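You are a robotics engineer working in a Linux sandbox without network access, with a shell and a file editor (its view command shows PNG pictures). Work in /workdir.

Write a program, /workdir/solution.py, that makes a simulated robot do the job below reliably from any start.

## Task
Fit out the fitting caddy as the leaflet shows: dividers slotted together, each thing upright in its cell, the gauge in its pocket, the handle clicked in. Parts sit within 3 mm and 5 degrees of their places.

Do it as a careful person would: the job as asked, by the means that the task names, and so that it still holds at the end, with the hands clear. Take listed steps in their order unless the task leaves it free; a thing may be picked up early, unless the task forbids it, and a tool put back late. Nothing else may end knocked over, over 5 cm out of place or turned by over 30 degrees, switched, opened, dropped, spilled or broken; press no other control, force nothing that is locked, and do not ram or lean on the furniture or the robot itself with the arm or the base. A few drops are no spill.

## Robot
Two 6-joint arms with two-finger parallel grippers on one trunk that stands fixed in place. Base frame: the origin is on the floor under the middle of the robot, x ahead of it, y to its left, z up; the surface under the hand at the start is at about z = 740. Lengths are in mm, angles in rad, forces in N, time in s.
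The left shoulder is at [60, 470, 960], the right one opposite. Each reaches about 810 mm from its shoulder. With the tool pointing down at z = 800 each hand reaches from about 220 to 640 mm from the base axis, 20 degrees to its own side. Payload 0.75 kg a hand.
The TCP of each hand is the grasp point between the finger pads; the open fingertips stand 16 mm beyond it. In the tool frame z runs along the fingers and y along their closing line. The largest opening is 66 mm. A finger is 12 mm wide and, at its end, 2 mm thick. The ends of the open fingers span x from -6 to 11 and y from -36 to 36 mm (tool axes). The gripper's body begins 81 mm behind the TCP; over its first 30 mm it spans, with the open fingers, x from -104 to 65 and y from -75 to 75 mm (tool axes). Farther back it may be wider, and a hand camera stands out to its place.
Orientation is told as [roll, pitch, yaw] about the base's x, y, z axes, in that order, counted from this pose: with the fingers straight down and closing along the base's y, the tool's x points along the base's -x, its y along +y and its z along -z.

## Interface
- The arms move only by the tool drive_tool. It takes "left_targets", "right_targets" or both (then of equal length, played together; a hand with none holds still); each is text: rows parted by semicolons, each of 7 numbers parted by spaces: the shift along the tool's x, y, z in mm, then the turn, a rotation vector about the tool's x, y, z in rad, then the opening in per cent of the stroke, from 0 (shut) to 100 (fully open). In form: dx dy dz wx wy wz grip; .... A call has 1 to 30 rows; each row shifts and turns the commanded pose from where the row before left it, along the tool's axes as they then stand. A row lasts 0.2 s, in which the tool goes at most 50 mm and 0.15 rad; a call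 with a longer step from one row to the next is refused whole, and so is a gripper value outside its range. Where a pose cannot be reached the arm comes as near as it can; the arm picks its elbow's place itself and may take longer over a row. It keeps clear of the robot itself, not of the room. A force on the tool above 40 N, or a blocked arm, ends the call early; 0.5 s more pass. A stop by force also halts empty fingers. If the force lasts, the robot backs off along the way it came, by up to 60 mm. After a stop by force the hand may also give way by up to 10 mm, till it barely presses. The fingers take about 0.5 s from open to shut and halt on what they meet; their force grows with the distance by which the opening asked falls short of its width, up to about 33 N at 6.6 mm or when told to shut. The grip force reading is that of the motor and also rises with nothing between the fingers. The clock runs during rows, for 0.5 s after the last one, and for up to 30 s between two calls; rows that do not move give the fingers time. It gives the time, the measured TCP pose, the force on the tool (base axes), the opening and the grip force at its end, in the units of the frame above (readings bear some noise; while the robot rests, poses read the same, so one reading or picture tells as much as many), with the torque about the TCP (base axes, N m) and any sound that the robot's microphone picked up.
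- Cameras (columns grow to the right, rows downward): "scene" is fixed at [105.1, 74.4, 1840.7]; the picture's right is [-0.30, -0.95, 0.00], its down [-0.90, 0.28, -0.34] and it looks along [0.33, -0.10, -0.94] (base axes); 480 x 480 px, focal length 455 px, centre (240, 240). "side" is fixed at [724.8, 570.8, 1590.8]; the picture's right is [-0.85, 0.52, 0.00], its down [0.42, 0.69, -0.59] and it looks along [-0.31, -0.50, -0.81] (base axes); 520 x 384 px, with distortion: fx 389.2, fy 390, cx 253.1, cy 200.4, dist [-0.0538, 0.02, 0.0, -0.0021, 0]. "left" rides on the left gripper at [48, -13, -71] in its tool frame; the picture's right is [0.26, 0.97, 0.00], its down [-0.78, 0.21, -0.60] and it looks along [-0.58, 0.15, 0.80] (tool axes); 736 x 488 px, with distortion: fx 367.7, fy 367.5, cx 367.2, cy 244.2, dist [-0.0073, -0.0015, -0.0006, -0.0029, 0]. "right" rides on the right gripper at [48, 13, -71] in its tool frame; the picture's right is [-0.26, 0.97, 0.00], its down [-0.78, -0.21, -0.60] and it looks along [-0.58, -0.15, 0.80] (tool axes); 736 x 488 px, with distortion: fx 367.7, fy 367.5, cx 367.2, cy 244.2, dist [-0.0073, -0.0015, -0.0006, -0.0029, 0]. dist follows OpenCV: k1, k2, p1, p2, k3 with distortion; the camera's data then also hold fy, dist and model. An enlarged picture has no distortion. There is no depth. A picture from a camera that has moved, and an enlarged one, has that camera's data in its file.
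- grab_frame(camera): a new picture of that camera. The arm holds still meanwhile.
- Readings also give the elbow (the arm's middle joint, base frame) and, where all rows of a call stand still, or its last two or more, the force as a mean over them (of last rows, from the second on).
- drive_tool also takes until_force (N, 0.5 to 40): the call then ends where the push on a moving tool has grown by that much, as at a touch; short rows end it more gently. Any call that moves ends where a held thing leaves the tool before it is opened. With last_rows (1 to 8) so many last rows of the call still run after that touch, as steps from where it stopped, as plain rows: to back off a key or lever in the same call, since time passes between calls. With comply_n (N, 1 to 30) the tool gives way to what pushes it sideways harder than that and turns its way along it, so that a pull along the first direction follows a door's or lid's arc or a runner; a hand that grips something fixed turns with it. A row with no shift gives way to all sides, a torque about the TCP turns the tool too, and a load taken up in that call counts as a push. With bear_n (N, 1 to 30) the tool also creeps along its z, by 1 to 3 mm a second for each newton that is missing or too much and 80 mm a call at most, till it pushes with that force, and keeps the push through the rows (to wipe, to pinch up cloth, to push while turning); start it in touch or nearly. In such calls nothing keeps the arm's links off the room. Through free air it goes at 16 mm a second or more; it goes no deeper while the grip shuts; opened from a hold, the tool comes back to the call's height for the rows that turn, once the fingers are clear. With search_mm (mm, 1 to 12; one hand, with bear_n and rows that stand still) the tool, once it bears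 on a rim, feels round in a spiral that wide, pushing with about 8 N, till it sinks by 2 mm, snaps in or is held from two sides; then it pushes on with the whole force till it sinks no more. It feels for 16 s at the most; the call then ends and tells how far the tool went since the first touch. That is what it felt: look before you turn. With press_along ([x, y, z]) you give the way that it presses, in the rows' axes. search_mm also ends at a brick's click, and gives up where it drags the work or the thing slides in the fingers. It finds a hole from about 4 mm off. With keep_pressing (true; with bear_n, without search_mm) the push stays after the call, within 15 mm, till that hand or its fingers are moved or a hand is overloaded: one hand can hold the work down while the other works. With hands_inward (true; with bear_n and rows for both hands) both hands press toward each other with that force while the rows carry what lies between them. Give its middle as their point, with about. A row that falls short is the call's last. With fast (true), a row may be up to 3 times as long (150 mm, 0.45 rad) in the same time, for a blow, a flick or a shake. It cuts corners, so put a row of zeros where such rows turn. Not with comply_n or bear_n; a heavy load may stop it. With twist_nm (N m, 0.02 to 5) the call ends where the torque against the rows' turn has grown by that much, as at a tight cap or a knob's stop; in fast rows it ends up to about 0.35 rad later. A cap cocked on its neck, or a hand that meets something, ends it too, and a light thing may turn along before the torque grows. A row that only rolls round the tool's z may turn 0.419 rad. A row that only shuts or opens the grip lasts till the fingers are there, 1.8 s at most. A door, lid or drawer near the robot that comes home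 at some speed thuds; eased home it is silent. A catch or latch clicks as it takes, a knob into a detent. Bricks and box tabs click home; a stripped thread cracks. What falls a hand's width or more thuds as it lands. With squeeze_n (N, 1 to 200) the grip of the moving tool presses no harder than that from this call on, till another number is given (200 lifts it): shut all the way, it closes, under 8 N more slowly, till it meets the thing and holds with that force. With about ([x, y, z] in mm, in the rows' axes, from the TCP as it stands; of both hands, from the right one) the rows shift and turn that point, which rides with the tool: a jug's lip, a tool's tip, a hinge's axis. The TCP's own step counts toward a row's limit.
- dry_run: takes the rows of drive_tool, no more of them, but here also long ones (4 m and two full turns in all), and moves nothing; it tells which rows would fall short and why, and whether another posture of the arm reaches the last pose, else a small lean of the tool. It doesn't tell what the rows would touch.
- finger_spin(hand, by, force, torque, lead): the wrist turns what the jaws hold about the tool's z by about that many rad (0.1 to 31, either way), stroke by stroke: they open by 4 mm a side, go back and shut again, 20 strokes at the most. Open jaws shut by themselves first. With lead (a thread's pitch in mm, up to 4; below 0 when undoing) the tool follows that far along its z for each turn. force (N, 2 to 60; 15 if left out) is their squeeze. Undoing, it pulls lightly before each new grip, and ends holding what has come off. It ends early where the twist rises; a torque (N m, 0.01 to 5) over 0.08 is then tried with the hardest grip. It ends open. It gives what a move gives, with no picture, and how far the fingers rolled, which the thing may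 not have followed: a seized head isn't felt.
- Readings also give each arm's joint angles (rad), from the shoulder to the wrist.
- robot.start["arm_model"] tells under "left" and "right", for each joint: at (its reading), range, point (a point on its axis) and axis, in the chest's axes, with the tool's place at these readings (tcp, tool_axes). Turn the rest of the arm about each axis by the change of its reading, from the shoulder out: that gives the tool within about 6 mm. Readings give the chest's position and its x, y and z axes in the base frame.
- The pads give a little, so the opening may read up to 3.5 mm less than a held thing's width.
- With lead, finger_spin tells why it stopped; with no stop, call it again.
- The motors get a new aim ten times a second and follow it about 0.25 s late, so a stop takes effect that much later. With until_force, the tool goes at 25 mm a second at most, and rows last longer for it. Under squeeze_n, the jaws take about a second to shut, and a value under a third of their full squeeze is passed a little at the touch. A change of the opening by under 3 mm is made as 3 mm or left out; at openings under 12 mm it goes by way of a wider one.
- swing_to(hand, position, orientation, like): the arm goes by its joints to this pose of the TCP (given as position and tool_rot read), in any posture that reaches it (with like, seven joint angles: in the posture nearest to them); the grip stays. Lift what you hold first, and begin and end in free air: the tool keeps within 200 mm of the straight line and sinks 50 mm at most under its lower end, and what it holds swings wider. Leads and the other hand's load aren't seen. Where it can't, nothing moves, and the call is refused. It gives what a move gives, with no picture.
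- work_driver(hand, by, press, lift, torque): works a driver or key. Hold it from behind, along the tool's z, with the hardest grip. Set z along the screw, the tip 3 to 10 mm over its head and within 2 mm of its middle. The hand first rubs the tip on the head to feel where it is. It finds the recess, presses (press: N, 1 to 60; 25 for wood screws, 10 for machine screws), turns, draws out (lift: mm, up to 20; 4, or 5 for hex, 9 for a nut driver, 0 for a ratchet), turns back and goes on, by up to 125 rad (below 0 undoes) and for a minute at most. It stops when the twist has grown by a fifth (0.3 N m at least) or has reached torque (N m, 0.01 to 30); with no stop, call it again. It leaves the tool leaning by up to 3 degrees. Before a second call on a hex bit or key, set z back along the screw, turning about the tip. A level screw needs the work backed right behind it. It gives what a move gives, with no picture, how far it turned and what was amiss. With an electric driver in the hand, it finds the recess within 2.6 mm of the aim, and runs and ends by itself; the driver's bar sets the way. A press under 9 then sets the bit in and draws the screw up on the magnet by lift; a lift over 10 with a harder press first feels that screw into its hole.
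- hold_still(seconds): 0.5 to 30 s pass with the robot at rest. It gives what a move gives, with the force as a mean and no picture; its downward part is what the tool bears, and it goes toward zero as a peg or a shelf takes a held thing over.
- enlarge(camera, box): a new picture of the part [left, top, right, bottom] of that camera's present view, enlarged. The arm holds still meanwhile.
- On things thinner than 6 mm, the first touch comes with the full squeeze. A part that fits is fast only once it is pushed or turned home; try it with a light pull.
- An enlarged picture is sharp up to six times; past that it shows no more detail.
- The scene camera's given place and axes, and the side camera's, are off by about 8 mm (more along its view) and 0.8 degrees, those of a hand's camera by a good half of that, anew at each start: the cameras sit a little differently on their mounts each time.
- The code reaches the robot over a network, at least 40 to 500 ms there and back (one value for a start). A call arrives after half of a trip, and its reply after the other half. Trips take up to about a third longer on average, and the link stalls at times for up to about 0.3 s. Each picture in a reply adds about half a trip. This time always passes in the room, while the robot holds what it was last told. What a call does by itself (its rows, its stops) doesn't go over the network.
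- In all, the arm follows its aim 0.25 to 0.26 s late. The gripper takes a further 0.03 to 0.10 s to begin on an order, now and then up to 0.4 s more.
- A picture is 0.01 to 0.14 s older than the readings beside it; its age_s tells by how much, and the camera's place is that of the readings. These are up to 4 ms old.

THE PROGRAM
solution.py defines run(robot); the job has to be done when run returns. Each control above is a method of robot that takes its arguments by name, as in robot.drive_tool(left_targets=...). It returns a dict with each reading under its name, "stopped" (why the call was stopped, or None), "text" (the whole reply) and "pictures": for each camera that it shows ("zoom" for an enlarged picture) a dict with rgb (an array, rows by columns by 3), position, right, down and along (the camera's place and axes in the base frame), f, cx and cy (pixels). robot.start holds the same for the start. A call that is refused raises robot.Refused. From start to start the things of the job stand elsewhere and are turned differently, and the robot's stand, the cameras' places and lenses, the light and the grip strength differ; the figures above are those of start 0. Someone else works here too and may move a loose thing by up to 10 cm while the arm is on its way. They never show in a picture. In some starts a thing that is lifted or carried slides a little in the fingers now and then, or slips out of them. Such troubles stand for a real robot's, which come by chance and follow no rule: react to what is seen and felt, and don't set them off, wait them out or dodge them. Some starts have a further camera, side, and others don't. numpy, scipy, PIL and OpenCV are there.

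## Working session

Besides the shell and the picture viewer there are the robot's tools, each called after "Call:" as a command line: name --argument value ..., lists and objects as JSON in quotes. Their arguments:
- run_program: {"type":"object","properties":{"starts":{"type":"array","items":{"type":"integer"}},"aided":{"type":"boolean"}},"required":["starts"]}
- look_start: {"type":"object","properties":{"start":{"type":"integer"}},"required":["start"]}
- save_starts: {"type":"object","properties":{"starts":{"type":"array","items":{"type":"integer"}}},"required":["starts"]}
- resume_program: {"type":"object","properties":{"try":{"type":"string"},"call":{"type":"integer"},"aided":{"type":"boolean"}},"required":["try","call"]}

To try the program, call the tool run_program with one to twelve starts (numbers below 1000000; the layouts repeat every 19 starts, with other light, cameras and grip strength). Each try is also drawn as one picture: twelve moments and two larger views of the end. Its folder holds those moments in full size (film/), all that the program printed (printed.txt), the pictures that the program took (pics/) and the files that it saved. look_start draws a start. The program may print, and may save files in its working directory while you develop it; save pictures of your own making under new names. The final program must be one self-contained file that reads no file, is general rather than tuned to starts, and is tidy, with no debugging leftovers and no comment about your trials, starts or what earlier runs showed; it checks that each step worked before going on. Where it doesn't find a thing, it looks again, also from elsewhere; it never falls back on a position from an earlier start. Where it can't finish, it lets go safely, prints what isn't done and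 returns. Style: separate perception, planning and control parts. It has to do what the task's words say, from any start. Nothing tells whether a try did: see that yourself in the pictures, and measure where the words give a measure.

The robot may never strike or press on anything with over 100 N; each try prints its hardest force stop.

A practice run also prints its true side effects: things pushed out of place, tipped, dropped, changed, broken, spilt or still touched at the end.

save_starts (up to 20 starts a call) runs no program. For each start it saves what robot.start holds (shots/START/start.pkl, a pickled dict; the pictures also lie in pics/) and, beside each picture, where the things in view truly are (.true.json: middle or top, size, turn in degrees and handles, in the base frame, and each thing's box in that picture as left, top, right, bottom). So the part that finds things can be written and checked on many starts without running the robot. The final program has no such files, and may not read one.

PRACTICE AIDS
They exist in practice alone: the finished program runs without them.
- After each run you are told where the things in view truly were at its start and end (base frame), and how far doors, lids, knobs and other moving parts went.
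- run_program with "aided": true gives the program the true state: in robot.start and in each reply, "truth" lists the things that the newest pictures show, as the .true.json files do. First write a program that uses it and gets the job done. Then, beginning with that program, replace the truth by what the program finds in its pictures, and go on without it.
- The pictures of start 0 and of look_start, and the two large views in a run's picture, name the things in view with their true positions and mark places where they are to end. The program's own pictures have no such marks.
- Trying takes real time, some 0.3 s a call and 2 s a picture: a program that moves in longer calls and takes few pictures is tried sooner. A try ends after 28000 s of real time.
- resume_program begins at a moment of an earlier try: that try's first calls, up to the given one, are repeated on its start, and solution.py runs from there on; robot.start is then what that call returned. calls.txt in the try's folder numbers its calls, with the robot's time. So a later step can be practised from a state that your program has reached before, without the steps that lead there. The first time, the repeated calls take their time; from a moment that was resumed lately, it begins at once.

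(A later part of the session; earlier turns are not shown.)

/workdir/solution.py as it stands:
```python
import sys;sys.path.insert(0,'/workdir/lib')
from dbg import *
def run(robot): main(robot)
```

View /workdir/tmp/a.png

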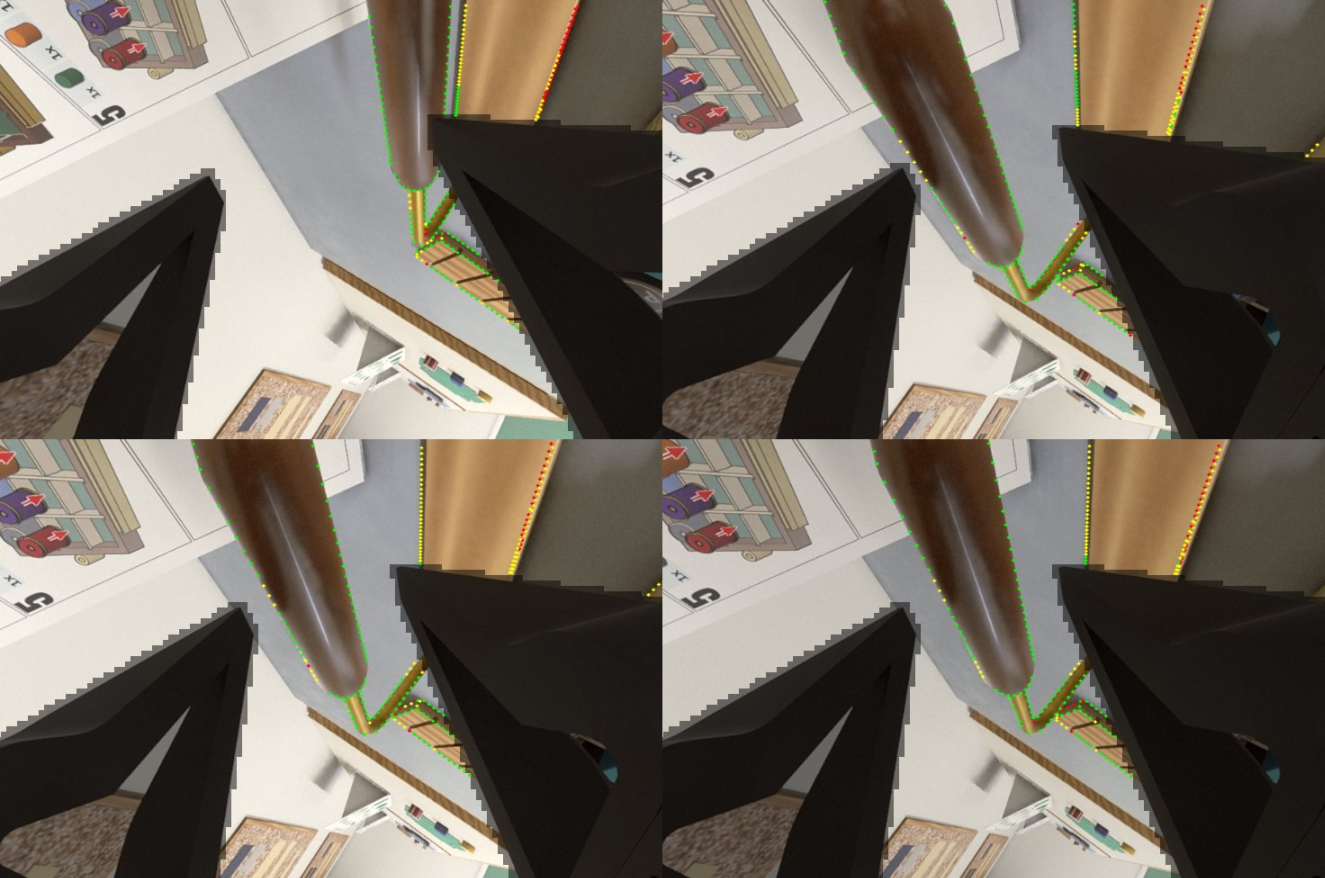

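```bash
cd /workdir; wc -l lib/*.py; cat build.py
```

```text
   199 lib/arm.py
    90 lib/base.py
    99 lib/dbg.py
    50 lib/dev.py
   181 lib/eyes.py
   126 lib/find.py
   291 lib/fit.py
   137 lib/geom.py
   427 lib/job.py
   132 lib/kin.py
   160 lib/parts.py
   288 lib/plan.py
    42 lib/rec.py
   154 lib/solids.py
  2376 total
"""Concatenate the library into a self-contained solution.py"""
import re,sys
out=['"""Fits out the fitting caddy: dividers, things, gauge and handle, guided by the cameras."""\n']
for name in 'geom solids parts fit find kin arm eyes plan job'.split():
    s=open(f'/workdir/lib/{name}.py').read()
    s=re.sub(r'^from \w+ import \*\n','',s)
    s=s.replace('        self.fit = fit\n','').replace('self.fit = fit.refine()','fit.refine()')
    out.append(s.rstrip('\n')+'\n\n')
open(sys.argv[1] if len(sys.argv)>1 else '/workdir/solution.py','w').write(''.join(out).rstrip('\n')+'\n')
```

```bash
cd /workdir; cat lib/job.py
```

```text
from plan import *

# ======================================================================================
# The job: skills made of looking, planning and moving, and the order in which they are used.
# ======================================================================================

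HOVER = 45.0
SCOUTED = [(x, y) for y in (0, 220, 440) for x in (330, 560)]      # on an arm's own side


def misplacement(part, goal):
    """The twist from the nearest twin of the goal to the part, in that twin's axes."""
    local = inv(goal) @ part.T
    yaw = yaw_of(local)
    twin = upright(0, 0, 0, yaw - (wrap(yaw, part.period) if part.period else 0))
    return twist_between(np.eye(4), inv(twin) @ local)


def righted(T):
    """The pose that a part takes between the fingers if it only leans."""
    return upright(*T[:3, 3], yaw_of(T)) if tilt_of(T) < 0.6 else T


class Skills:
    def __init__(self, robot):
        self.link, self.kit = Link(robot), Kit()
        self.arms = [Arm(self.link, name) for name in ('left', 'right')]
        self.eyes = Eyes(self.link, self.kit, self.arms)
        self.planner = Planner(self.kit, self.eyes)
        self.rack_drawn = 0.0

    def parking(self, arm):
        return arm.kinematics.inverse(leaning(-0.5 * arm.side, 0, (170, 475 * arm.side, 1120)))

    def park(self, arm):
        if abs(arm.q - self.parking(arm)).max() > 0.1:
            self.travel(arm, self.parking(arm))

    def travel(self, arm, goal):
        other = self.planner.other(arm)
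        free = self.planner.apart(arm, goal, arm.hand_at(goal), (other.hand, other.limbs)) > 60
        legs = self.planner.route(arm, goal) if free else None
        if legs is None and not other.held and abs(other.q - self.parking(other)).max() > 0.1:
            way_out = self.planner.route(other, self.parking(other))
            if way_out is not None:
                other.run(way_out)
                legs = self.planner.route(arm, goal)
        if legs is None:
            raise Trouble(f'no free way for the {arm.name} hand')
        arm.run(legs)

    def reach(self, arm, goal):
        """Travel with an empty hand, open so that its camera sees."""
        arm.opening = STROKE
        self.travel(arm, goal)

    def see(self, arm, part, observer=None, loose=1.0):
        if arm.held is part:
            freedom = spread([1, 0.4, 1], [1, 1.2, 0.7], arm.hand.T[:3, :3], arm.hand.p - part.p)
        else:
            freedom = freedom_at_rest(part)
        if not self.eyes.look(arm, part, observer, loose * freedom):
            raise Trouble(f'the {part.name} is not where it should be')

    def approach(self, arm, part, grip):
        """Look at the part from above, lower the open fingers to it, and look again."""
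        def goal():
            return righted(part.T) @ grip

        self.reach(arm, arm.joints_for(shift(0, 0, HOVER) @ goal()))
        self.see(arm, part)
        arm.opening = self.planner.opening(arm, part, goal(), part.play[0])
        arm.glide(shift(0, 0, 25) @ goal())
        if not arm.lower(goal()):
            raise Trouble(f'the fingers landed on something at the {part.name}')
        for _ in range(3):
            arm.settle(arm.joints_for(goal()), [PADS], 1.3, 3)
            self.see(arm, part, loose=0.6)
            if norm(apply(arm.hand.T, PADS) - apply(goal(), PADS)) < 2.2:
                break

    def grasp(self, arm, part, grip):
        self.approach(arm, part, grip)
        arm.set_opening(0, part.squeeze)
        part.T = righted(part.T)
        if not arm.grips(part):
            raise Trouble(f'the fingers did not shut on the {part.name}')

    def take(self, arm, part, grip):
        self.grasp(arm, part, grip)
        part.ride(arm.hand)
        # The fingers have centred the part, and turned it flat between them.
        part.set_local(nudged(inv(grip), twist_between(inv(grip), part.local) * [1, 0, 1, 0, 1, 0]))
        arm.held = part
        arm.rise(HOVER)

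    def let_go(self, arm, support):
        part, arm.held = arm.held, None
        part.ride(support)
        arm.set_opening(self.planner.opening(arm, part, arm.hand.T, 20))

    def slide_rack(self, distance):
        """Slide the rack along itself, by the plate in it that is easiest to reach."""
        rack = self.kit.rack
        way, plate = min(((self.planner.cheapest(plate, righted(plate.T), None), plate) for plate in self.eyes.family(rack)[1:]),
                         key=lambda option: option[0].cost + option[1].p[0] / 100)
        if way.arm is None:
            raise Trouble('the rack is out of reach')
        plate.T, arm = way.start, way.arm
        self.grasp(arm, plate, way.grip)
        before = rack.p
        rack.ride(arm.hand)
        try:
            arm.glide(shift(*(distance * rack.T[:3, 1] + 1.5 * Z)) @ arm.hand.T, 4.0, False)
        finally:
            rack.ride(None)
            rack.T = upright(*rack.p[:2], TABLE, yaw_of(rack.T))
            self.rack_drawn += (rack.p - before) @ rack.T[:3, 1]
        arm.set_opening(plate.width + plate.play[0])
        arm.rise(HOVER)
        self.see(arm, rack, loose=2.0)

    def bring(self, arm, part, T):
        """Carry the held part to T, and have the other hand watch; tell that hand, if it can."""
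        self.travel(arm, arm.joints_for(T @ inv(part.local)))
        observer = self.planner.other(arm)
        view = self.planner.viewpoint(observer, part, shift(0, 0, TABLE + FLOOR - T[2, 3]) @ T)
        if view is None:
            return None
        if view is not observer.q:
            self.reach(observer, view)
        return observer

    def set_down(self, arm, part, support, place):
        """Stand a thing at its place in the caddy, or (with no support) on the table."""
        def goal():
            return support.T @ place if support else place

        def hand_for(height):
            return shift(0, 0, height) @ goal() @ inv(part.local)

        foot = [part.local[:3, 3]]
        observer = self.bring(arm, part, shift(0, 0, 65 if support else 40) @ goal())
        self.see(arm, part, observer, 2.0)
        arm.glide(hand_for(36))
        arm.settle(arm.joints_for(hand_for(36)), foot, 2.0, 2)
        if not arm.lower(hand_for(5)):
            raise Trouble(f'the {part.name} caught on something')
        self.see(arm, part, observer)
        for _ in range(5):
            if support:
                arm.settle(arm.joints_for(hand_for(5)), foot, 0.8, 4)
            arm.glide(hand_for(-1), 3.0, False)
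            self.see(arm, part, observer)
            miss = misplacement(part, goal())
            if not support or (norm(miss[:2]) < 1.5 and abs(miss[5]) < 2.5 * DEG):
                break
            arm.glide(hand_for(5), 3.0)
        self.let_go(arm, support)
        part.T = upright(*part.p[:2], goal()[2, 3], yaw_of(part.T))
        arm.rise(HOVER)
        self.see(arm, part, observer)

    def slot_in(self, arm, part, place):
        """Put a plate or the handle in by one end first. That end gropes for its slot short of its
        place and is pushed home, which lines up the other; this sways a little as it comes down."""
        caddy = self.kit.caddy
        end = np.sign((arm.kinematics.shoulder - caddy.p) @ (caddy.T @ place)[:3, 0])
        tips = np.array([[end * part.tip, 0, 0], [-end * part.tip, 0, 0]])

        def part_at(height, slant, along, aside=0.0, sway=0.0):
            tip = tips[0] + [end * along, aside, RIM + height - place[2, 3]]
            return caddy.T @ place @ pose(turn((Y * end * slant + Z * sway) / (2 * part.tip)), tip) @ shift(*-tips[0])

        def hand_for(*stage):
            return part_at(*stage) @ inv(part.local)

        def measure(loose=1.0):
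            """For both ends: how far they are along the slot, beside it, and above the rim."""
            self.see(arm, part, observer, loose)
            return (apply(inv(caddy.T @ place) @ part.T, tips) - tips) * [end, 1, 1] + [0, 0, place[2, 3] - RIM]

        def move_through(stages):
            arm.trace(between(arm.hand.T, hand_for(*stages[0]), 1.5) + [hand_for(*stage) for stage in stages[1:]])

        observer = self.bring(arm, part, part_at(40, 9, 0))
        ends = measure(2.0)
        for _ in range(10):
            if ends[:, 2].max() < -2.5:
                break
            if ends[0, 2] < -2.5:
                sways = 2.0 * np.sin(np.arange(14) * np.pi / 2) * (np.arange(14) < 12)
                move_through(np.c_[np.linspace((-5, 9, part.setback, 0), (-11, 2, part.setback, 0), 14), sways])
            else:
                above = (4, 9, -part.setback)
                arm.glide(hand_for(*above))
                for _ in range(3):
                    arm.settle(arm.joints_for(hand_for(*above)), apply(part.local, tips), 0.7)
                    if abs(measure()[:, :2] - [-part.setback, 0]).max() < 1.1:
                        break
                stages = np.linspace((0, 9, -part.setback, 0), (-6, 10, -part.setback, 0), 22)
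                phase = np.arange(18) * 2 * np.pi / 4.5
                stages[2:20, 2:] += np.c_[np.cos(phase), np.sin(phase)] * np.linspace(0.3, 1, 18)[:, None] * part.groping
                move_through(stages)
            ends = measure()
        else:
            raise Trouble(f'the {part.name} does not go in')
        arm.lower(hand_for(place[2, 3] - RIM - 1.5, 0, 0), False)
        measure()
        self.let_go(arm, caddy)
        arm.rise(HOVER)
        self.see(arm, part, observer, 2.0)

    def click_in(self):
        """Set the fingertips astride the handle's bar, and press ever harder until it clicks."""
        handle = self.kit.handle
        arm, grip = self.planner.astride(handle)
        self.approach(arm, handle, grip)
        arm.set_opening(handle.width / 2 + 1, handle.squeeze)
        arm.glide(shift(0, 0, -11) @ handle.T @ grip, 2.0, False)
        touch = arm.q
        for force in range(6, 40, 5):
            arm.press(touch, -force * Z)
            if self.link.clicked:
                break
        arm.press(touch, 0 * Z)
        arm.rise(HOVER)
        if not self.link.clicked:
            raise Trouble('the handle has not clicked')

    def put_aside(self, arm):
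        """Let go of the held part on a free spot of the table, or else on what lies under it."""
        part = arm.held
        with contextlib.suppress(Trouble):
            for spot in self.planner.free_spots(part)[:1]:
                self.travel(arm, arm.joints_for(shift(0, 0, HOVER) @ self.planner.nearest_twin(arm, part, spot) @ inv(part.local)))
        with contextlib.suppress(Trouble):
            arm.lower(shift(0, 0, TABLE - part.p[2]) @ arm.hand.T, False)
        self.let_go(arm, None)
        self.eyes.forget(part)
        arm.rise(HOVER)


class Job(Skills):
    def __init__(self, robot):
        super().__init__(robot)
        self.troubled = False

    def insist(self, step, done, tries=7):
        """Repeat the step until it is done, and recover from trouble in between; tell whether it is."""
        for _ in range(tries):
            try:
                if self.troubled:
                    self.recover()
                if done():
                    return True
                step()
            except Hopeless as trouble:
                print(f'Giving up a step: {trouble}.')
                break
            except Trouble as trouble:
                print(f'Trying again: {trouble}.')
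                self.troubled = True
        return done()

    def once(self, step):
        """Get through the step once without trouble."""
        passed = []
        return self.insist(lambda: passed.append(step()), lambda: bool(passed), 3)

    def survey(self):
        for arm in self.arms:
            arm.swing(self.parking(arm))
            self.eyes.calibrate(arm)
        views = self.eyes.overhead_views()
        self.eyes.find(self.eyes.missing(), views)
        if not self.eyes.known:
            raise Trouble('nothing is seen on the table')
        self.eyes.level_overhead(views)
        self.eyes.register()
        self.planner.table = ConvexHull(np.vstack([corners(part)[:, :2] for part in self.eyes.standing()]))

    def review(self):
        """Get the free arms out of the way and look at everything anew from above."""
        for arm in self.arms:
            if not arm.held:
                self.park(arm)
        views = self.eyes.overhead_views()
        self.eyes.confirm(views)
        self.eyes.find(self.eyes.missing(), views, toppled=True)

    def seek(self, part):
        """Look for a missing part from above, and then through the hands' cameras."""
        self.review()
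        for arm, (x, y) in itertools.product(self.arms, SCOUTED):
            if part in self.eyes.known:
                return
            viewpoint = None if arm.held else self.planner.overview(arm, np.array([x, y * arm.side, TABLE]))
            if viewpoint is not None:
                self.reach(arm, viewpoint)
                view = self.eyes.view(arm.name)
                self.eyes.locate(arm, view, np.linalg.cholesky(arm.doubt))
                self.eyes.find(part.chain()[-1:], [view], toppled=True)
        if part not in self.eyes.known:
            raise Hopeless(f'the {part.name} was not found')

    def recover(self):
        """After trouble: get the hands free, and find out where everything is."""
        for arm in self.arms:
            if arm.held is self.kit.handle and self.link.clicked:
                self.let_go(arm, self.kit.caddy)
            if arm.held and not arm.grips(arm.held):
                self.eyes.forget(arm.held)
                arm.held.ride(None)
                arm.held = None
            if not arm.held and arm.opening < 1:
                arm.set_opening(arm.gap + 10)
            if arm.hand.p[2] < TABLE + 160:
                arm.rise(min(HOVER, TABLE + 170 - arm.hand.p[2]))
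        self.troubled = False
        self.review()

    def seated(self, part):
        if part.parent is not self.kit.caddy or part not in self.eyes.known:
            return False
        miss = misplacement(part, self.kit.caddy.T @ part.place)
        return norm(miss[:3]) < (6 if part is self.kit.handle else 2.2) and norm(miss[3:]) < 4 * DEG

    def in_place(self, part):
        if part is self.kit.handle:
            return part.parent is self.kit.caddy and self.link.clicked
        return self.seated(part)

    def move_part(self, part):
        """One carry: to the part's place, or to a spot from where it gets there better."""
        part.T = righted(part.T)
        if part.parent is self.kit.rack:
            distance = self.planner.rack_slide(part)
            if distance:
                self.slide_rack(distance)
        way, direct = self.planner.next_transfer(part)
        if way.arm is None:
            raise Trouble(f'the {part.name} is out of reach')
        part.T, place = way.start, inv(self.kit.caddy.T) @ way.goal
        self.link.clicked &= part is not self.kit.handle
        self.take(way.arm, part, way.grip)
        if direct:
            self.place(way.arm, part, place)
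        else:
            self.set_down(way.arm, part, None, way.goal)

    def place(self, arm, part, place):
        if part in self.kit.things:
            self.set_down(arm, part, self.kit.caddy, place)
        else:
            self.slot_in(arm, part, place)

    def advance(self, part):
        """Do what comes next for this part."""
        caddy = self.kit.caddy
        holder = next((arm for arm in self.arms if arm.held is part), None)
        if caddy not in self.eyes.known or part not in self.eyes.known:
            self.seek(part if caddy in self.eyes.known else caddy)
        elif holder:
            self.place(holder, part, inv(caddy.T) @ self.planner.nearest_twin(holder, part, caddy.T @ part.place))
        elif part is self.kit.handle and self.seated(part):
            self.click_in()
        else:
            if not self.eyes.glance():
                self.review()
            if part in self.eyes.known:
                self.move_part(part)

    def fit(self, parts):
        """Bring the parts to their places, as far as that can be done."""
        for part in parts:
            self.insist(lambda: self.advance(part), lambda: self.in_place(part))
            for arm in self.arms:
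                if arm.held:
                    self.once(lambda: arm.held and self.put_aside(arm))
            if part in self.kit.dividers and not self.in_place(part):
                raise Hopeless('the other parts depend on the dividers')

    def inspect(self):
        """Measure what is in the caddy, with both hands' cameras."""
        watchers = []
        self.withdraw()
        for arm in self.arms:
            viewpoint = self.planner.overview(arm, self.kit.caddy.p + 40 * Z)
            if viewpoint is not None:
                self.reach(arm, viewpoint)
                watchers.append(arm)
        for part in self.eyes.inspect(watchers):
            self.eyes.forget(part)
            part.ride(None)

    def withdraw(self):
        for arm in self.arms:
            self.park(arm)

    def work(self):
        if not self.once(self.survey):
            return
        for part in self.eyes.missing():
            self.insist(lambda: self.seek(part), lambda: part in self.eyes.known, 2)
        self.assemble()

    def assemble(self):
        kit = self.kit
        self.fit(kit.dividers + kit.things)
        self.once(self.inspect)
        self.fit(kit.things)
        self.insist(lambda: self.slide_rack(-self.rack_drawn), lambda: abs(self.rack_drawn) < 30, 3)
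        self.fit([kit.gauge, kit.handle])
        self.once(self.inspect)
        self.fit(kit.things + [kit.gauge, kit.handle])


def run(robot):
    job = Job(robot)
    try:
        job.work()
    except Hopeless as trouble:
        print(f'Stopping: {trouble}.')
    job.once(job.withdraw)
    undone = [part.name for part in job.kit.steps if not job.in_place(part)]
    print(f'Not in place: {", ".join(undone)}.' if undone else 'The caddy is fitted out.')
```

```bash
cd /workdir; cat lib/arm.py lib/plan.py
```

```text
from kin import *

# ======================================================================================
# Control: moving an arm and its fingers.
# ======================================================================================

STROKE = 66.0


class Trouble(Exception):
    """A step did not go as planned."""


class Stopped(Trouble):
    """The robot ended a move early."""


class Hopeless(Trouble):
    """Trying again would not help."""


class Link:
    """The robot, with its latest readings, and whether it has heard a catch take."""

    def __init__(self, robot):
        self.robot, self.reading = robot, robot.start
        self.clicked = False

    def move(self, control, **arguments):
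        try:
            self.reading = getattr(self.robot, control)(**arguments)
        except self.robot.Refused as refusal:
            raise Trouble(f'the robot refused a move: {refusal}') from refusal
        self.clicked |= any(sound in str(self.reading.get('heard')) for sound in ('snap', 'click'))
        return self.reading['stopped']

    def picture(self, camera, box=None):
        if box is None:
            return self.robot.grab_frame(camera=camera)['pictures'][camera]
        return self.robot.enlarge(camera=camera, box=box)['pictures']['zoom']


class Arm:
    """`read` is the tool's pose by the motors, `aim` its commanded pose, and `hand` stands where
    it is believed to be. Goals are given as joint angles."""

    def __init__(self, link, name):
        self.link, self.name, self.side = link, name, 1 if name == 'left' else -1
        self.kinematics = Kinematics(link.reading['arm_model'][name], link.reading['chest position'])
        self.friction, self.error = Friction(self.kinematics), PoseError(self.kinematics)
        self.hand = Body(f'{name} hand', hand_solids(STROKE, self.side))
        self.limbs = Body(f'{name} arm', self.hand.solids)
        self.refresh()
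        self.camera = Frame(camera_pose(link.reading['pictures'][name]), self.hand)
        self.aim, self.aim_known = self.read, False
        self.opening, self.squeeze = STROKE, 200
        self.held = None

    def refresh(self):
        reading = self.link.reading
        R = Rotation.from_euler('xyz', reading[f'{self.name}_tool_rot']).as_matrix() @ DOWN
        self.read = pose(R, reading[f'{self.name}_position'])
        self.q = self.kinematics.inverse(self.read)
        self.gap, self.force = reading[f'{self.name}_finger_gap'], np.array(reading[f'{self.name}_ft_force'])
        twist, self.doubt = self.error.predict(self.q)
        self.hand.T = nudged(self.read, twist)
        self.hand.set_solids(hand_solids(round(2 * self.gap) / 2, self.side))
        self.limbs.set_solids(self.limb_solids(self.q))

    def limb_solids(self, q):
        points = self.kinematics.links(q)[1]
        reach = 30 * unit(points[WRIST] - points[ELBOW])
        return [Round(points[SHOULDER] - 60 * Z, points[ELBOW] + 30 * Z, 65, 50, 'robot', drawn=False),
                Round(points[ELBOW] - 2 * reach, points[WRIST] + reach, 50, 42, 'robot', drawn=False)]

    def sighted(self, doubt):
        """Learn from where a picture has just put the hand."""
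        self.error.add(self.q, twist_between(self.read, self.hand.T), doubt)
        self.doubt = self.error.predict(self.q)[1]

    def hand_at(self, q):
        return nudged(self.kinematics.forward(q), self.error.predict(q)[0])

    def joints_for(self, T):
        """The joint readings at which the hand truly is at T."""
        q = self.kinematics.inverse(T)
        for _ in range(3):
            q = self.kinematics.inverse(nudged(T, -self.error.predict(q)[0]))
        return q

    def swing(self, q):
        """Go by the joints, in free air; this also makes the commanded pose known."""
        command = self.friction.command(q, 0)
        aim = self.kinematics.forward(command)
        angles = Rotation.from_matrix(aim[:3, :3] @ DOWN).as_euler('xyz')
        stopped = self.link.move('swing_to', hand=self.name, position=aim[:3, 3].tolist(),
                                 orientation=angles.tolist(), like=np.insert(command, 2, 0).tolist())
        self.aim_known = True
        self.arrive(aim, stopped)

    def arrive(self, aim, stopped):
        self.refresh()
        self.aim = self.read if stopped else aim
        if stopped:
            self.aim_known = False
            raise Stopped(f'the {self.name} arm was stopped: {stopped}')
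        if self.held and not self.grips(self.held):
            raise Trouble(f'the {self.held.name} has left the fingers')

    def grips(self, part):
        """Whether the shut fingers stand as far apart as the part is wide."""
        return max(part.width - 6.5, 0.4 * part.width) < self.gap < part.width + 2.5

    def drive(self, commands, free=False, **options):
        """Send joint commands as rows, one to a row; `free` if the hand will touch nothing."""
        aims, last, start = [], self.aim, self.q
        for command in commands:
            twist = twist_between(last, self.kinematics.forward(command))
            count = int(max(norm(twist[:3]) / 48, norm(twist[3:]) / 0.145)) + 1
            aims += [nudged(last, twist * (k + 1) / count) for k in range(count)]
            last = aims[-1]
        for first in range(0, len(aims), 30):
            chunk = aims[first:first + 30]
            steps = [inv(a) @ b for a, b in zip([self.aim] + chunk, chunk)]
            rows = [[*step[:3, 3], *rotvec(step[:3, :3]), 100 * self.opening / STROKE] for step in steps]
            text = '; '.join(' '.join(f'{value:.6f}' for value in row) for row in rows)
            self.arrive(chunk[-1], self.link.move('drive_tool', **{f'{self.name}_targets': text},
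                                                  squeeze_n=self.squeeze, **options))
        if free and self.aim_known:
            self.friction.learn(start, commands, self.q)

    def follow(self, path, free):
        """Go through joint angles. The commands lead by what friction will take, and take that up
        before the move begins, so that the joints start together."""
        path, anchor = np.array(path), self.q
        band = self.friction.sag_and_band(anchor)[1]
        push = np.clip((self.kinematics.inverse(self.aim) - self.friction.command(anchor, 0)) / band, -1, 1)
        ahead = path[min(2, len(path) - 1)] - anchor
        push = np.where(abs(ahead) > 0.003, np.sign(ahead), push)
        commands = [self.friction.command(anchor, push)]
        for q in path:
            moved = abs(q - anchor) > 0.0015
            push, anchor = np.where(moved, np.sign(q - anchor), push), np.where(moved, q, anchor)
            commands.append(self.friction.command(anchor, push))
        self.drive(commands, free)

    def run(self, legs):
        """Travel the legs of a route, which ends in free air."""
        for leg in legs:
            self.follow(leg[1:], True)
        if not self.aim_known:
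            self.swing(legs[-1][-1] if legs else self.q)

    def trace(self, poses, free=False):
        """Take the hand through poses nearby, one to a row; tell how far it stays above the last."""
        start, end = self.q, self.joints_for(poses[-1])
        if norm(poses[-1][:3, 3] - self.hand.p) > 160 or self.kinematics.ease(end) < -0.15:
            raise Trouble(f'the {self.name} hand cannot go straight there')
        line = np.array([self.kinematics.inverse(T) for T in [self.hand.T, *poses]])
        self.follow((line + np.linspace(start - line[0], end - line[-1], len(line)))[1:], free)
        return self.hand.p[2] - poses[-1][2, 3]

    def glide(self, T, step=6.0, free=True):
        return self.trace(between(self.hand.T, T, step), free)

    def lower(self, T, free=True, stride=14.0):
        """Go down to T by stages, and stop where the hand is held up; tell whether it got there."""
        start, twist = self.hand.T, twist_between(self.hand.T, T)
        count = int(abs(twist[2]) / stride) + 1
        return all(self.glide(nudged(start, twist * (k + 1) / count), 4.0, free) < 6 for k in range(count))

    def rise(self, height):
        self.glide(shift(0, 0, height) @ self.hand.T, 5.0)

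    def settle(self, goal, points, tolerance, tries=5):
        """Rock the joints that stick off the goal, ever less, until the points (in the tool's frame)
        miss their places by less than the tolerance; heights count little."""
        T, J = self.kinematics.forward(goal), self.kinematics.jacobian(goal)
        effects = np.array([J[:3] - cross_matrix(T[:3, :3] @ p) @ J[3:] for p in points]) * [[1], [1], [0.3]]
        fading = np.linspace(1, 0, 13) * (-1) ** np.arange(13)
        for _ in range(tries):
            miss = goal - self.q
            if norm(effects @ miss, axis=1).max() < tolerance:
                break
            each = norm(effects, axis=1).max(0) * abs(miss)
            rocked = each > min(0.6 * tolerance, 0.7 * each.max())
            centre = self.friction.command(np.where(rocked, goal, self.q), 0)
            swing = rocked * np.sign(miss) * (self.friction.sag_and_band(goal)[1] * 1.3 + 0.003)
            self.drive([centre + share * swing for share in fading], True)
        return norm(effects @ (goal - self.q), axis=1).max()

    def press(self, q, force):
        """Bear on what the fingers touch at the joint angles q: each joint gives its share of the force."""
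        torques = self.kinematics.jacobian(q)[:3].T @ force / 1000
        self.drive([self.friction.command(q, np.clip(torques, -1, 1)) + torques / self.friction.STIFFNESS] * 3)

    def set_opening(self, gap, squeeze=None):
        self.opening, self.squeeze = float(np.clip(gap, 0, STROKE)), squeeze or self.squeeze
        self.drive([self.kinematics.inverse(self.aim)] * 3)
from eyes import *

# ======================================================================================
# Planning: room for the hand, grips, routes, and where the other hand watches from.
# ======================================================================================

PADS = np.array([3.5, 0, 9])            # where the fingers bear on a thing, in the tool's frame
LEANS = np.array([0, 12, -12, 21, -21, 28, 35, 41]) * DEG
RIGHTING_LEANS = np.array([35, 45, 55]) * DEG       # for a thing that lies on its side
LEAFLET = np.array([-np.sin(60 * DEG), 0, np.cos(60 * DEG)])    # the normal of its leaning face
CRUISING_ROOM = 36.0                    # the soft arms stray this far at the most while they travel
HANDING_OVER = 3.0                      # what it costs to pass a thing on to the other arm

# `start` and `goal` are the twins of the part's poses for which the grip holds.
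Transfer = collections.namedtuple('Transfer', 'cost arm grip start goal')


@functools.lru_cache(maxsize=None)
def hand_points(gap, side):
    """Points on the hand, and the room that each should keep for what isn't known of its turn."""
    clouds = [along_edges(solid.points, 4 if solid.material == 'finger' else 16) for solid in hand_solids(gap, side)]
    points = np.vstack(clouds)
    points = points[np.unique((points / 2.5).round(), axis=0, return_index=True)[1]]
    return points, 0.05 * np.maximum(-points[:, 2], 0)


def leaning(yaw, lean, point=(0, 0, 0)):
    """The hand with its pads at the point, turned by the yaw, its fingers leaning toward +x."""
    R = turn(Z * yaw) @ turn(-Y * lean) @ DOWN
    return pose(R, point - R @ PADS)


def twins(part, T):
    """The poses in which the part looks as it does at T."""
    return [T @ upright(0, 0, 0, yaw) for yaw in np.arange(0, 2 * np.pi - 0.01, part.period or 15 * DEG)]


class Planner:
    def __init__(self, kit, eyes):
        self.kit, self.eyes, self.arms = kit, eyes, eyes.arms
        self.table = None                   # an outline within which there surely is table

    def other(self, arm):
        return self.arms[1 - self.arms.index(arm)]

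    def obstacles(self, arm, without=None):
        return [part for part in self.eyes.known if part is not without and arm.hand not in part.chain()] + [PLATFORM]

    def room(self, points, margins, bodies, reach, limit=25.0):
        """The least distance of the points from the bodies, the table and the leaflet, which may
        stand just behind the handle's stand or behind x = reach."""
        foot = np.array([max(reach + 35, self.kit.stand.p[0] + 60), 0, TABLE])
        behind = np.maximum((points - foot) @ LEAFLET, points[:, 2] - 1015)
        least = min(limit, (np.minimum(points[:, 2] - TABLE, behind) - margins).min())
        low, high = points.min(0), points.max(0)
        for body in bodies:
            centre = apply(body.T, body.centre)
            if norm(centre - np.clip(centre, low, high)) > body.radius + least + 8:
                continue
            near = norm(points - centre, axis=1) < body.radius + least + margins
            if isinstance(body, Part):
                near &= points[:, 2] < corners(body)[:, 2].max() + least + margins
            if near.any():
                least = min(least, (body.distance(points[near]) - margins[near]).min())
        return least

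    def hand_room(self, arm, T, gap, bodies, reach, limit=25.0):
        points, margins = hand_points(round(gap), arm.side)
        return self.room(apply(T, points), margins, bodies, reach, limit)

    def pose_cost(self, arm, T, gap, bodies):
        """How awkward it is to have the hand there; infinite where it can't be."""
        if arm.kinematics.ease(arm.kinematics.inverse(T)) < -0.05:
            return np.inf
        q = arm.joints_for(T)
        ease = min(arm.kinematics.ease(q), arm.kinematics.ease(arm.joints_for(shift(0, 0, 50) @ T)) + 0.03)
        room = self.hand_room(arm, T, gap, bodies, T[0, 3], 12.0) if ease > 0.05 else -1
        if room < 0:
            return np.inf
        return (max(0.3 - ease, 0) / 0.12) ** 2 + (4 / (room + 1)) ** 2 + 0.3 * q[FOREARM] ** 2 + 0.12 * q[ROLL] ** 2

    def opening(self, arm, part, T, play):
        """How wide the fingers may stand around the part, with the hand at T."""
        bodies = self.obstacles(arm, part)
        gaps = np.minimum(part.width + np.linspace(play, 5, 7), STROKE)
        return next((gap for gap in gaps if self.hand_room(arm, T, gap, bodies, T[0, 3]) > 1.5), gaps[-1])

    def nearest_twin(self, arm, part, goal):
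        """The twin of the goal to which the hand brings the held part most easily."""
        bodies = self.obstacles(arm)
        return min(twins(part, goal), key=lambda T: (self.pose_cost(arm, T @ inv(part.local), part.width + part.play[1], bodies),
                                                     norm(rotvec((inv(part.T) @ T)[:3, :3]))))

    def astride(self, handle):
        """The arm that best presses on the handle's bar, and its pose just above that in the handle's frame."""
        options = [((lean / (25 * DEG)) ** 2 + (roll / (15 * DEG)) ** 2, arm,
                    twin @ pose(turn(X * roll), BAR * Z) @ leaning(0, lean, 24 * Z))
                   for arm in self.arms for twin in twins(handle, np.eye(4)) for lean in LEANS for roll in (0, 15 * DEG, -15 * DEG)]
        cost, arm, grip = min(((cost + self.pose_cost(arm, handle.T @ grip, STROKE, self.obstacles(arm, handle)), arm, grip)
                               for cost, arm, grip in options), key=lambda option: option[0])
        if np.isinf(cost):
            raise Trouble('the handle is out of reach')
        return arm, grip

    def grips(self, part, start):
        """Poses of the hand in the part's frame, each with its cost."""
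        if tilt_of(start) > 1:
            return [(abs(lean - 45 * DEG), leaning(0, lean, (0, 0, min(part.grip_height, 0.62 * part.height))))
                    for lean in RIGHTING_LEANS]
        return [((np.hypot(lean, roll) / (25 * DEG)) ** 2 + abs(x) / 40,
                 pose(turn(X * roll), (x, 0, part.grip_height)) @ leaning(0, lean))
                for lean in LEANS for x in part.grip_places for roll in part.grip_rolls]

    def transfer(self, arm, part, start, goal, bound=np.inf):
        """The best way, if any costs less than the bound, for this arm to bring the part from the
        start to the goal (None: only to take hold of it)."""
        bodies, best = self.obstacles(arm, part), Transfer(bound, None, None, None, None)
        stops = [(start, part.play[part.parent is self.kit.caddy])] + [(goal, part.play[1])] * (goal is not None)
        for cost, grip in sorted(self.grips(part, start), key=lambda option: option[0]):
            ends = [None, None]
            for k, (T, play) in reversed(list(enumerate(stops))):
                if cost < best.cost:
                    extra, ends[k] = min(((self.pose_cost(arm, twin @ grip, part.width + play, bodies), twin)
                                          for twin in twins(part, T)), key=lambda option: option[0])
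                    cost += extra
            if cost < best.cost:
                best = Transfer(cost, arm, grip, *ends)
        return best

    def cheapest(self, part, start, goal, bound=np.inf):
        best = Transfer(bound, None, None, None, None)
        for arm in sorted(self.arms, key=lambda arm: norm(arm.kinematics.shoulder - start[:3, 3])):
            best = min(best, self.transfer(arm, part, start, goal, best.cost), key=lambda way: way.cost)
        return best

    def next_transfer(self, part):
        """Straight to the part's place (True), or to a spot on the table where it is taken anew (False)."""
        goal = self.kit.caddy.T @ part.place
        upright_now = tilt_of(part.T) < 1
        best = self.cheapest(part, part.T, goal) if upright_now else Transfer(np.inf, None, None, None, None)
        direct = True
        if part in self.kit.things and best.cost > HANDING_OVER + 2:
            for spot in self.free_spots(part)[:3 if np.isfinite(best.cost) else 6]:
                second = self.cheapest(part, spot, goal, best.cost - HANDING_OVER)
                if second.arm:
                    first = self.cheapest(part, part.T, spot, best.cost - HANDING_OVER - second.cost)
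                    if first.arm:
                        best, direct = first._replace(cost=first.cost + second.cost + HANDING_OVER), False
        return best, direct

    def rack_slide(self, plate):
        """How far the rack has to slide along itself, toward the robot, to bring the plate well within reach."""
        rack, best = self.kit.rack, (np.inf, 0)
        home, others = rack.T, [body for body in self.obstacles(self.arms[0]) if rack not in body.chain()]
        for distance in np.array([0, 25, 45, 65, 90]) * -np.sign(home[0, 1]):
            rack.T = home @ shift(0, distance, 0)
            outline = np.vstack([along_edges(corners(part), 15) for part in self.eyes.family(rack)[1:]])
            if distance and min(body.distance(outline).min() for body in others) < 6:
                break
            cost = self.cheapest(plate, plate.T, self.kit.caddy.T @ plate.place).cost
            best = min(best, (cost + (abs(distance) / 30 + 2) * (distance != 0), distance))
            if best[0] < abs(distance) / 30 + 3:
                break
        rack.T = home
        return best[1]

    def free_spots(self, part):
        """Poses on the table with room around them, first those that both arms reach best."""
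        grid = np.array(list(itertools.product(range(240, 560, 15), range(-300, 300, 15), [TABLE + 4])), float)
        room = np.min([body.distance(grid) for body in self.obstacles(self.arms[0], part)], axis=0)
        edges = self.table.equations
        on_table = (grid[:, :2] @ edges[:, :2].T + edges[:, 2]).max(1) < -15
        reach = np.max([norm(grid - arm.kinematics.shoulder, axis=1) for arm in self.arms], axis=0)
        cost, spots = np.where(on_table & (room > part.length / 2 + 17), reach - 1.2 * np.minimum(room, 60), np.inf), []
        while np.isfinite(cost.min()) and len(spots) < 6:
            x, y, _ = point = grid[cost.argmin()]
            spots += [upright(x, y, TABLE, yaw_of(self.kit.caddy.T))]
            cost[norm(grid - point, axis=1) < 40] = np.inf
        return spots

    def route(self, arm, goal):
        """Legs of joint angles that take the hand, and what it holds, clear of everything to the goal."""
        kinematics, other = arm.kinematics, self.other(arm)
        points, margins = hand_points(round(max(arm.gap, arm.opening)), arm.side)
        if arm.held:
            cloud = apply(inv(arm.hand.T), along_edges(corners(arm.held), 15))
            points, margins = np.vstack([points, cloud]), np.r_[margins, 0.04 * norm(cloud, axis=1)]
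        ends = [arm.q, goal]
        errors = [arm.error.predict(q)[0] for q in ends]
        reach = max(kinematics.forward(q)[0, 3] for q in ends)
        bodies, best = self.obstacles(arm), (-np.inf, None)

        def room(q, share):
            T = nudged(kinematics.forward(q), errors[0] + share * (errors[1] - errors[0]))
            return min(self.room(apply(T, points), margins, bodies, reach, CRUISING_ROOM), self.apart(arm, q, T, (other.hand, other.limbs)) - 5)

        low = min(kinematics.forward(q)[2, 3] for q in ends)
        for lift, tuck in itertools.product((0, 25, 50, 80, 120, 170, 240), (0, 120)):
            raised = [[lifted(kinematics, q, z) for z in np.linspace(0, max(low + lift - kinematics.forward(q)[2, 3], 0), 6)]
                      for q in ends]
            way = blend(kinematics, raised[0][-1], raised[1][-1], tuck)
            if min(kinematics.ease(q) for q in raised[0] + raised[1] + way) < min(0, *map(kinematics.ease, ends)) - 1e-6:
                continue
            least = min(room(q, k / len(way)) for k, q in enumerate(way))
            if least > best[0] + 2:
                best = (least, [leg for leg in (raised[0], way, raised[1][::-1]) if abs(leg[0] - leg[-1]).max() > 1e-3])
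            if least > CRUISING_ROOM - 2:
                break
        return best[1] if best[0] > 12 else None

    def apart(self, arm, q, T, bodies):
        """The distance between the arm, at these joints with its hand at T, and the other arm's bodies."""
        elbow, wrist = arm.kinematics.links(q)[1][[ELBOW, WRIST]]
        points = np.vstack([apply(T, hand_points(STROKE, arm.side)[0][::12]), np.linspace(elbow, wrist, 8)])
        margins = np.r_[np.zeros(len(points) - 8), np.full(8, 45)]
        return min((body.distance(points) - margins).min() for body in bodies)

    def aimed(self, arm, target, azimuth, elevation, distance):
        """Joint angles at which the arm's camera sees the target between its open fingers."""
        mount = arm.camera.local
        ray = turn(Z * azimuth) @ turn(-Y * elevation) @ -X
        R = Rotation.align_vectors([ray, np.cross(Z, ray)], [mount[:3, :3] @ window(arm), Y], [np.inf, 1])[0].as_matrix()
        return arm.joints_for(pose(R, target - distance * ray - R @ mount[:3, 3]))

    def clear(self, arm, q, other_bodies):
        T = arm.hand_at(q)
        return (arm.kinematics.ease(q) > 0.1 and self.hand_room(arm, T, STROKE, self.obstacles(arm), 0) > 20
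                and self.apart(arm, q, T, other_bodies) > 70)

    def overview(self, arm, target):
        """Joint angles for a steep look at the target from the arm's own side, if there are any."""
        other, home = self.other(arm), arm.kinematics.shoulder - target
        for elevation, distance, aside in itertools.product((62, 52, 42), (340, 420), (0, -25, 25)):
            q = self.aimed(arm, target, np.arctan2(home[1], home[0]) + aside * DEG * arm.side, elevation * DEG, distance)
            if self.clear(arm, q, (other.hand, other.limbs)):
                return q
        return None

    def viewpoint(self, observer, part, T):
        """Joint angles from which the observer sees the caddy and the held part well, once that is at T."""
        worker, stages = self.other(observer), []
        for height in (12, 75):
            hand = shift(0, 0, height) @ T @ inv(part.local)
            stages += [Body('hand', worker.hand.solids, hand), Body('arm', worker.limb_solids(worker.joints_for(hand)))]
        marks = [apply(shift(0, 0, 25) @ T @ inv(part.T), along_edges(corners(part, 1), 25)),
                 along_edges(corners(self.kit.caddy)[1::2], 25)]
        target = (2 * marks[0].mean(0) + marks[1].mean(0)) / 3
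        options = [observer.q] + [self.aimed(observer, target, azimuth * DEG * observer.side, elevation * DEG, distance)
                                  for azimuth in range(54, 200, 18) for elevation, distance in ((33, 440), (45, 420), (58, 400))]
        best = (-np.inf, None)
        for q in options:
            hand = Body('hand', hand_solids(STROKE, observer.side), observer.hand_at(q))
            camera = hand.T @ observer.camera.local
            eye, ray = camera[:3, 3], unit(target - camera[:3, 3])
            if ray @ camera[:3, :3] @ window(observer) < 0.96 or norm(eye - target) > 520 or not self.clear(observer, q, stages):
                continue
            seen = [np.mean(cast(stages[:2] + [hand] + hiding, eye, unit(points - eye))[0] > norm(points - eye, axis=1))
                    for points, hiding in zip(marks, (self.obstacles(worker, part), []))]
            across = abs(ray @ T[:3, 1]) if part.radius > 60 else 0.55
            worth = seen[0] + 0.6 * seen[1] - 0.3 * abs(ray[2]) - 0.8 * (across - 0.55) ** 2 + 0.1 * (q is observer.q)
            best = max(best, (worth, q), key=lambda option: option[0])
        return best[1]


def window(arm):
    """The line of sight between the open fingers, in the camera's frame."""
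    return unit([-0.09 * arm.side, 0.12, 1])


def lifted(kinematics, q, height):
    """The joints for the same pose higher up, drawn back as far as the arm's length demands."""
    T, wrist = kinematics.forward(q), kinematics.links(q)[1][WRIST] - kinematics.shoulder
    level = np.sqrt(max(max(norm(wrist), 590) ** 2 - (wrist[2] + height) ** 2, 0))
    back = max(norm(wrist[:2]) - level, 0) * unit(wrist[:2])
    return kinematics.inverse(shift(*-back, height) @ T)


def blend(kinematics, a, b, tuck):
    """From joints a to joints b, starting and stopping gently: the wrist goes straight, or bowed
    toward the shoulder by `tuck`, while its own joints turn evenly."""
    start, end = (kinematics.links(q)[1][WRIST] for q in (a, b))
    inward = unit((kinematics.shoulder - (start + end) / 2) * (X + Y))
    count = int(max(norm(end - start) / 26, abs(b - a).max() / 0.09)) + 2
    way = []
    for share in (1 - np.cos(np.linspace(0, np.pi, count + 1))) / 2:
        wrist = start + share * (end - start) + inward * tuck * 4 * share * (1 - share)
        way.append(np.r_[kinematics.inverse(pose(DOWN, wrist - kinematics.HAND * Z))[:3], (a + share * (b - a))[3:]])
    return way
```

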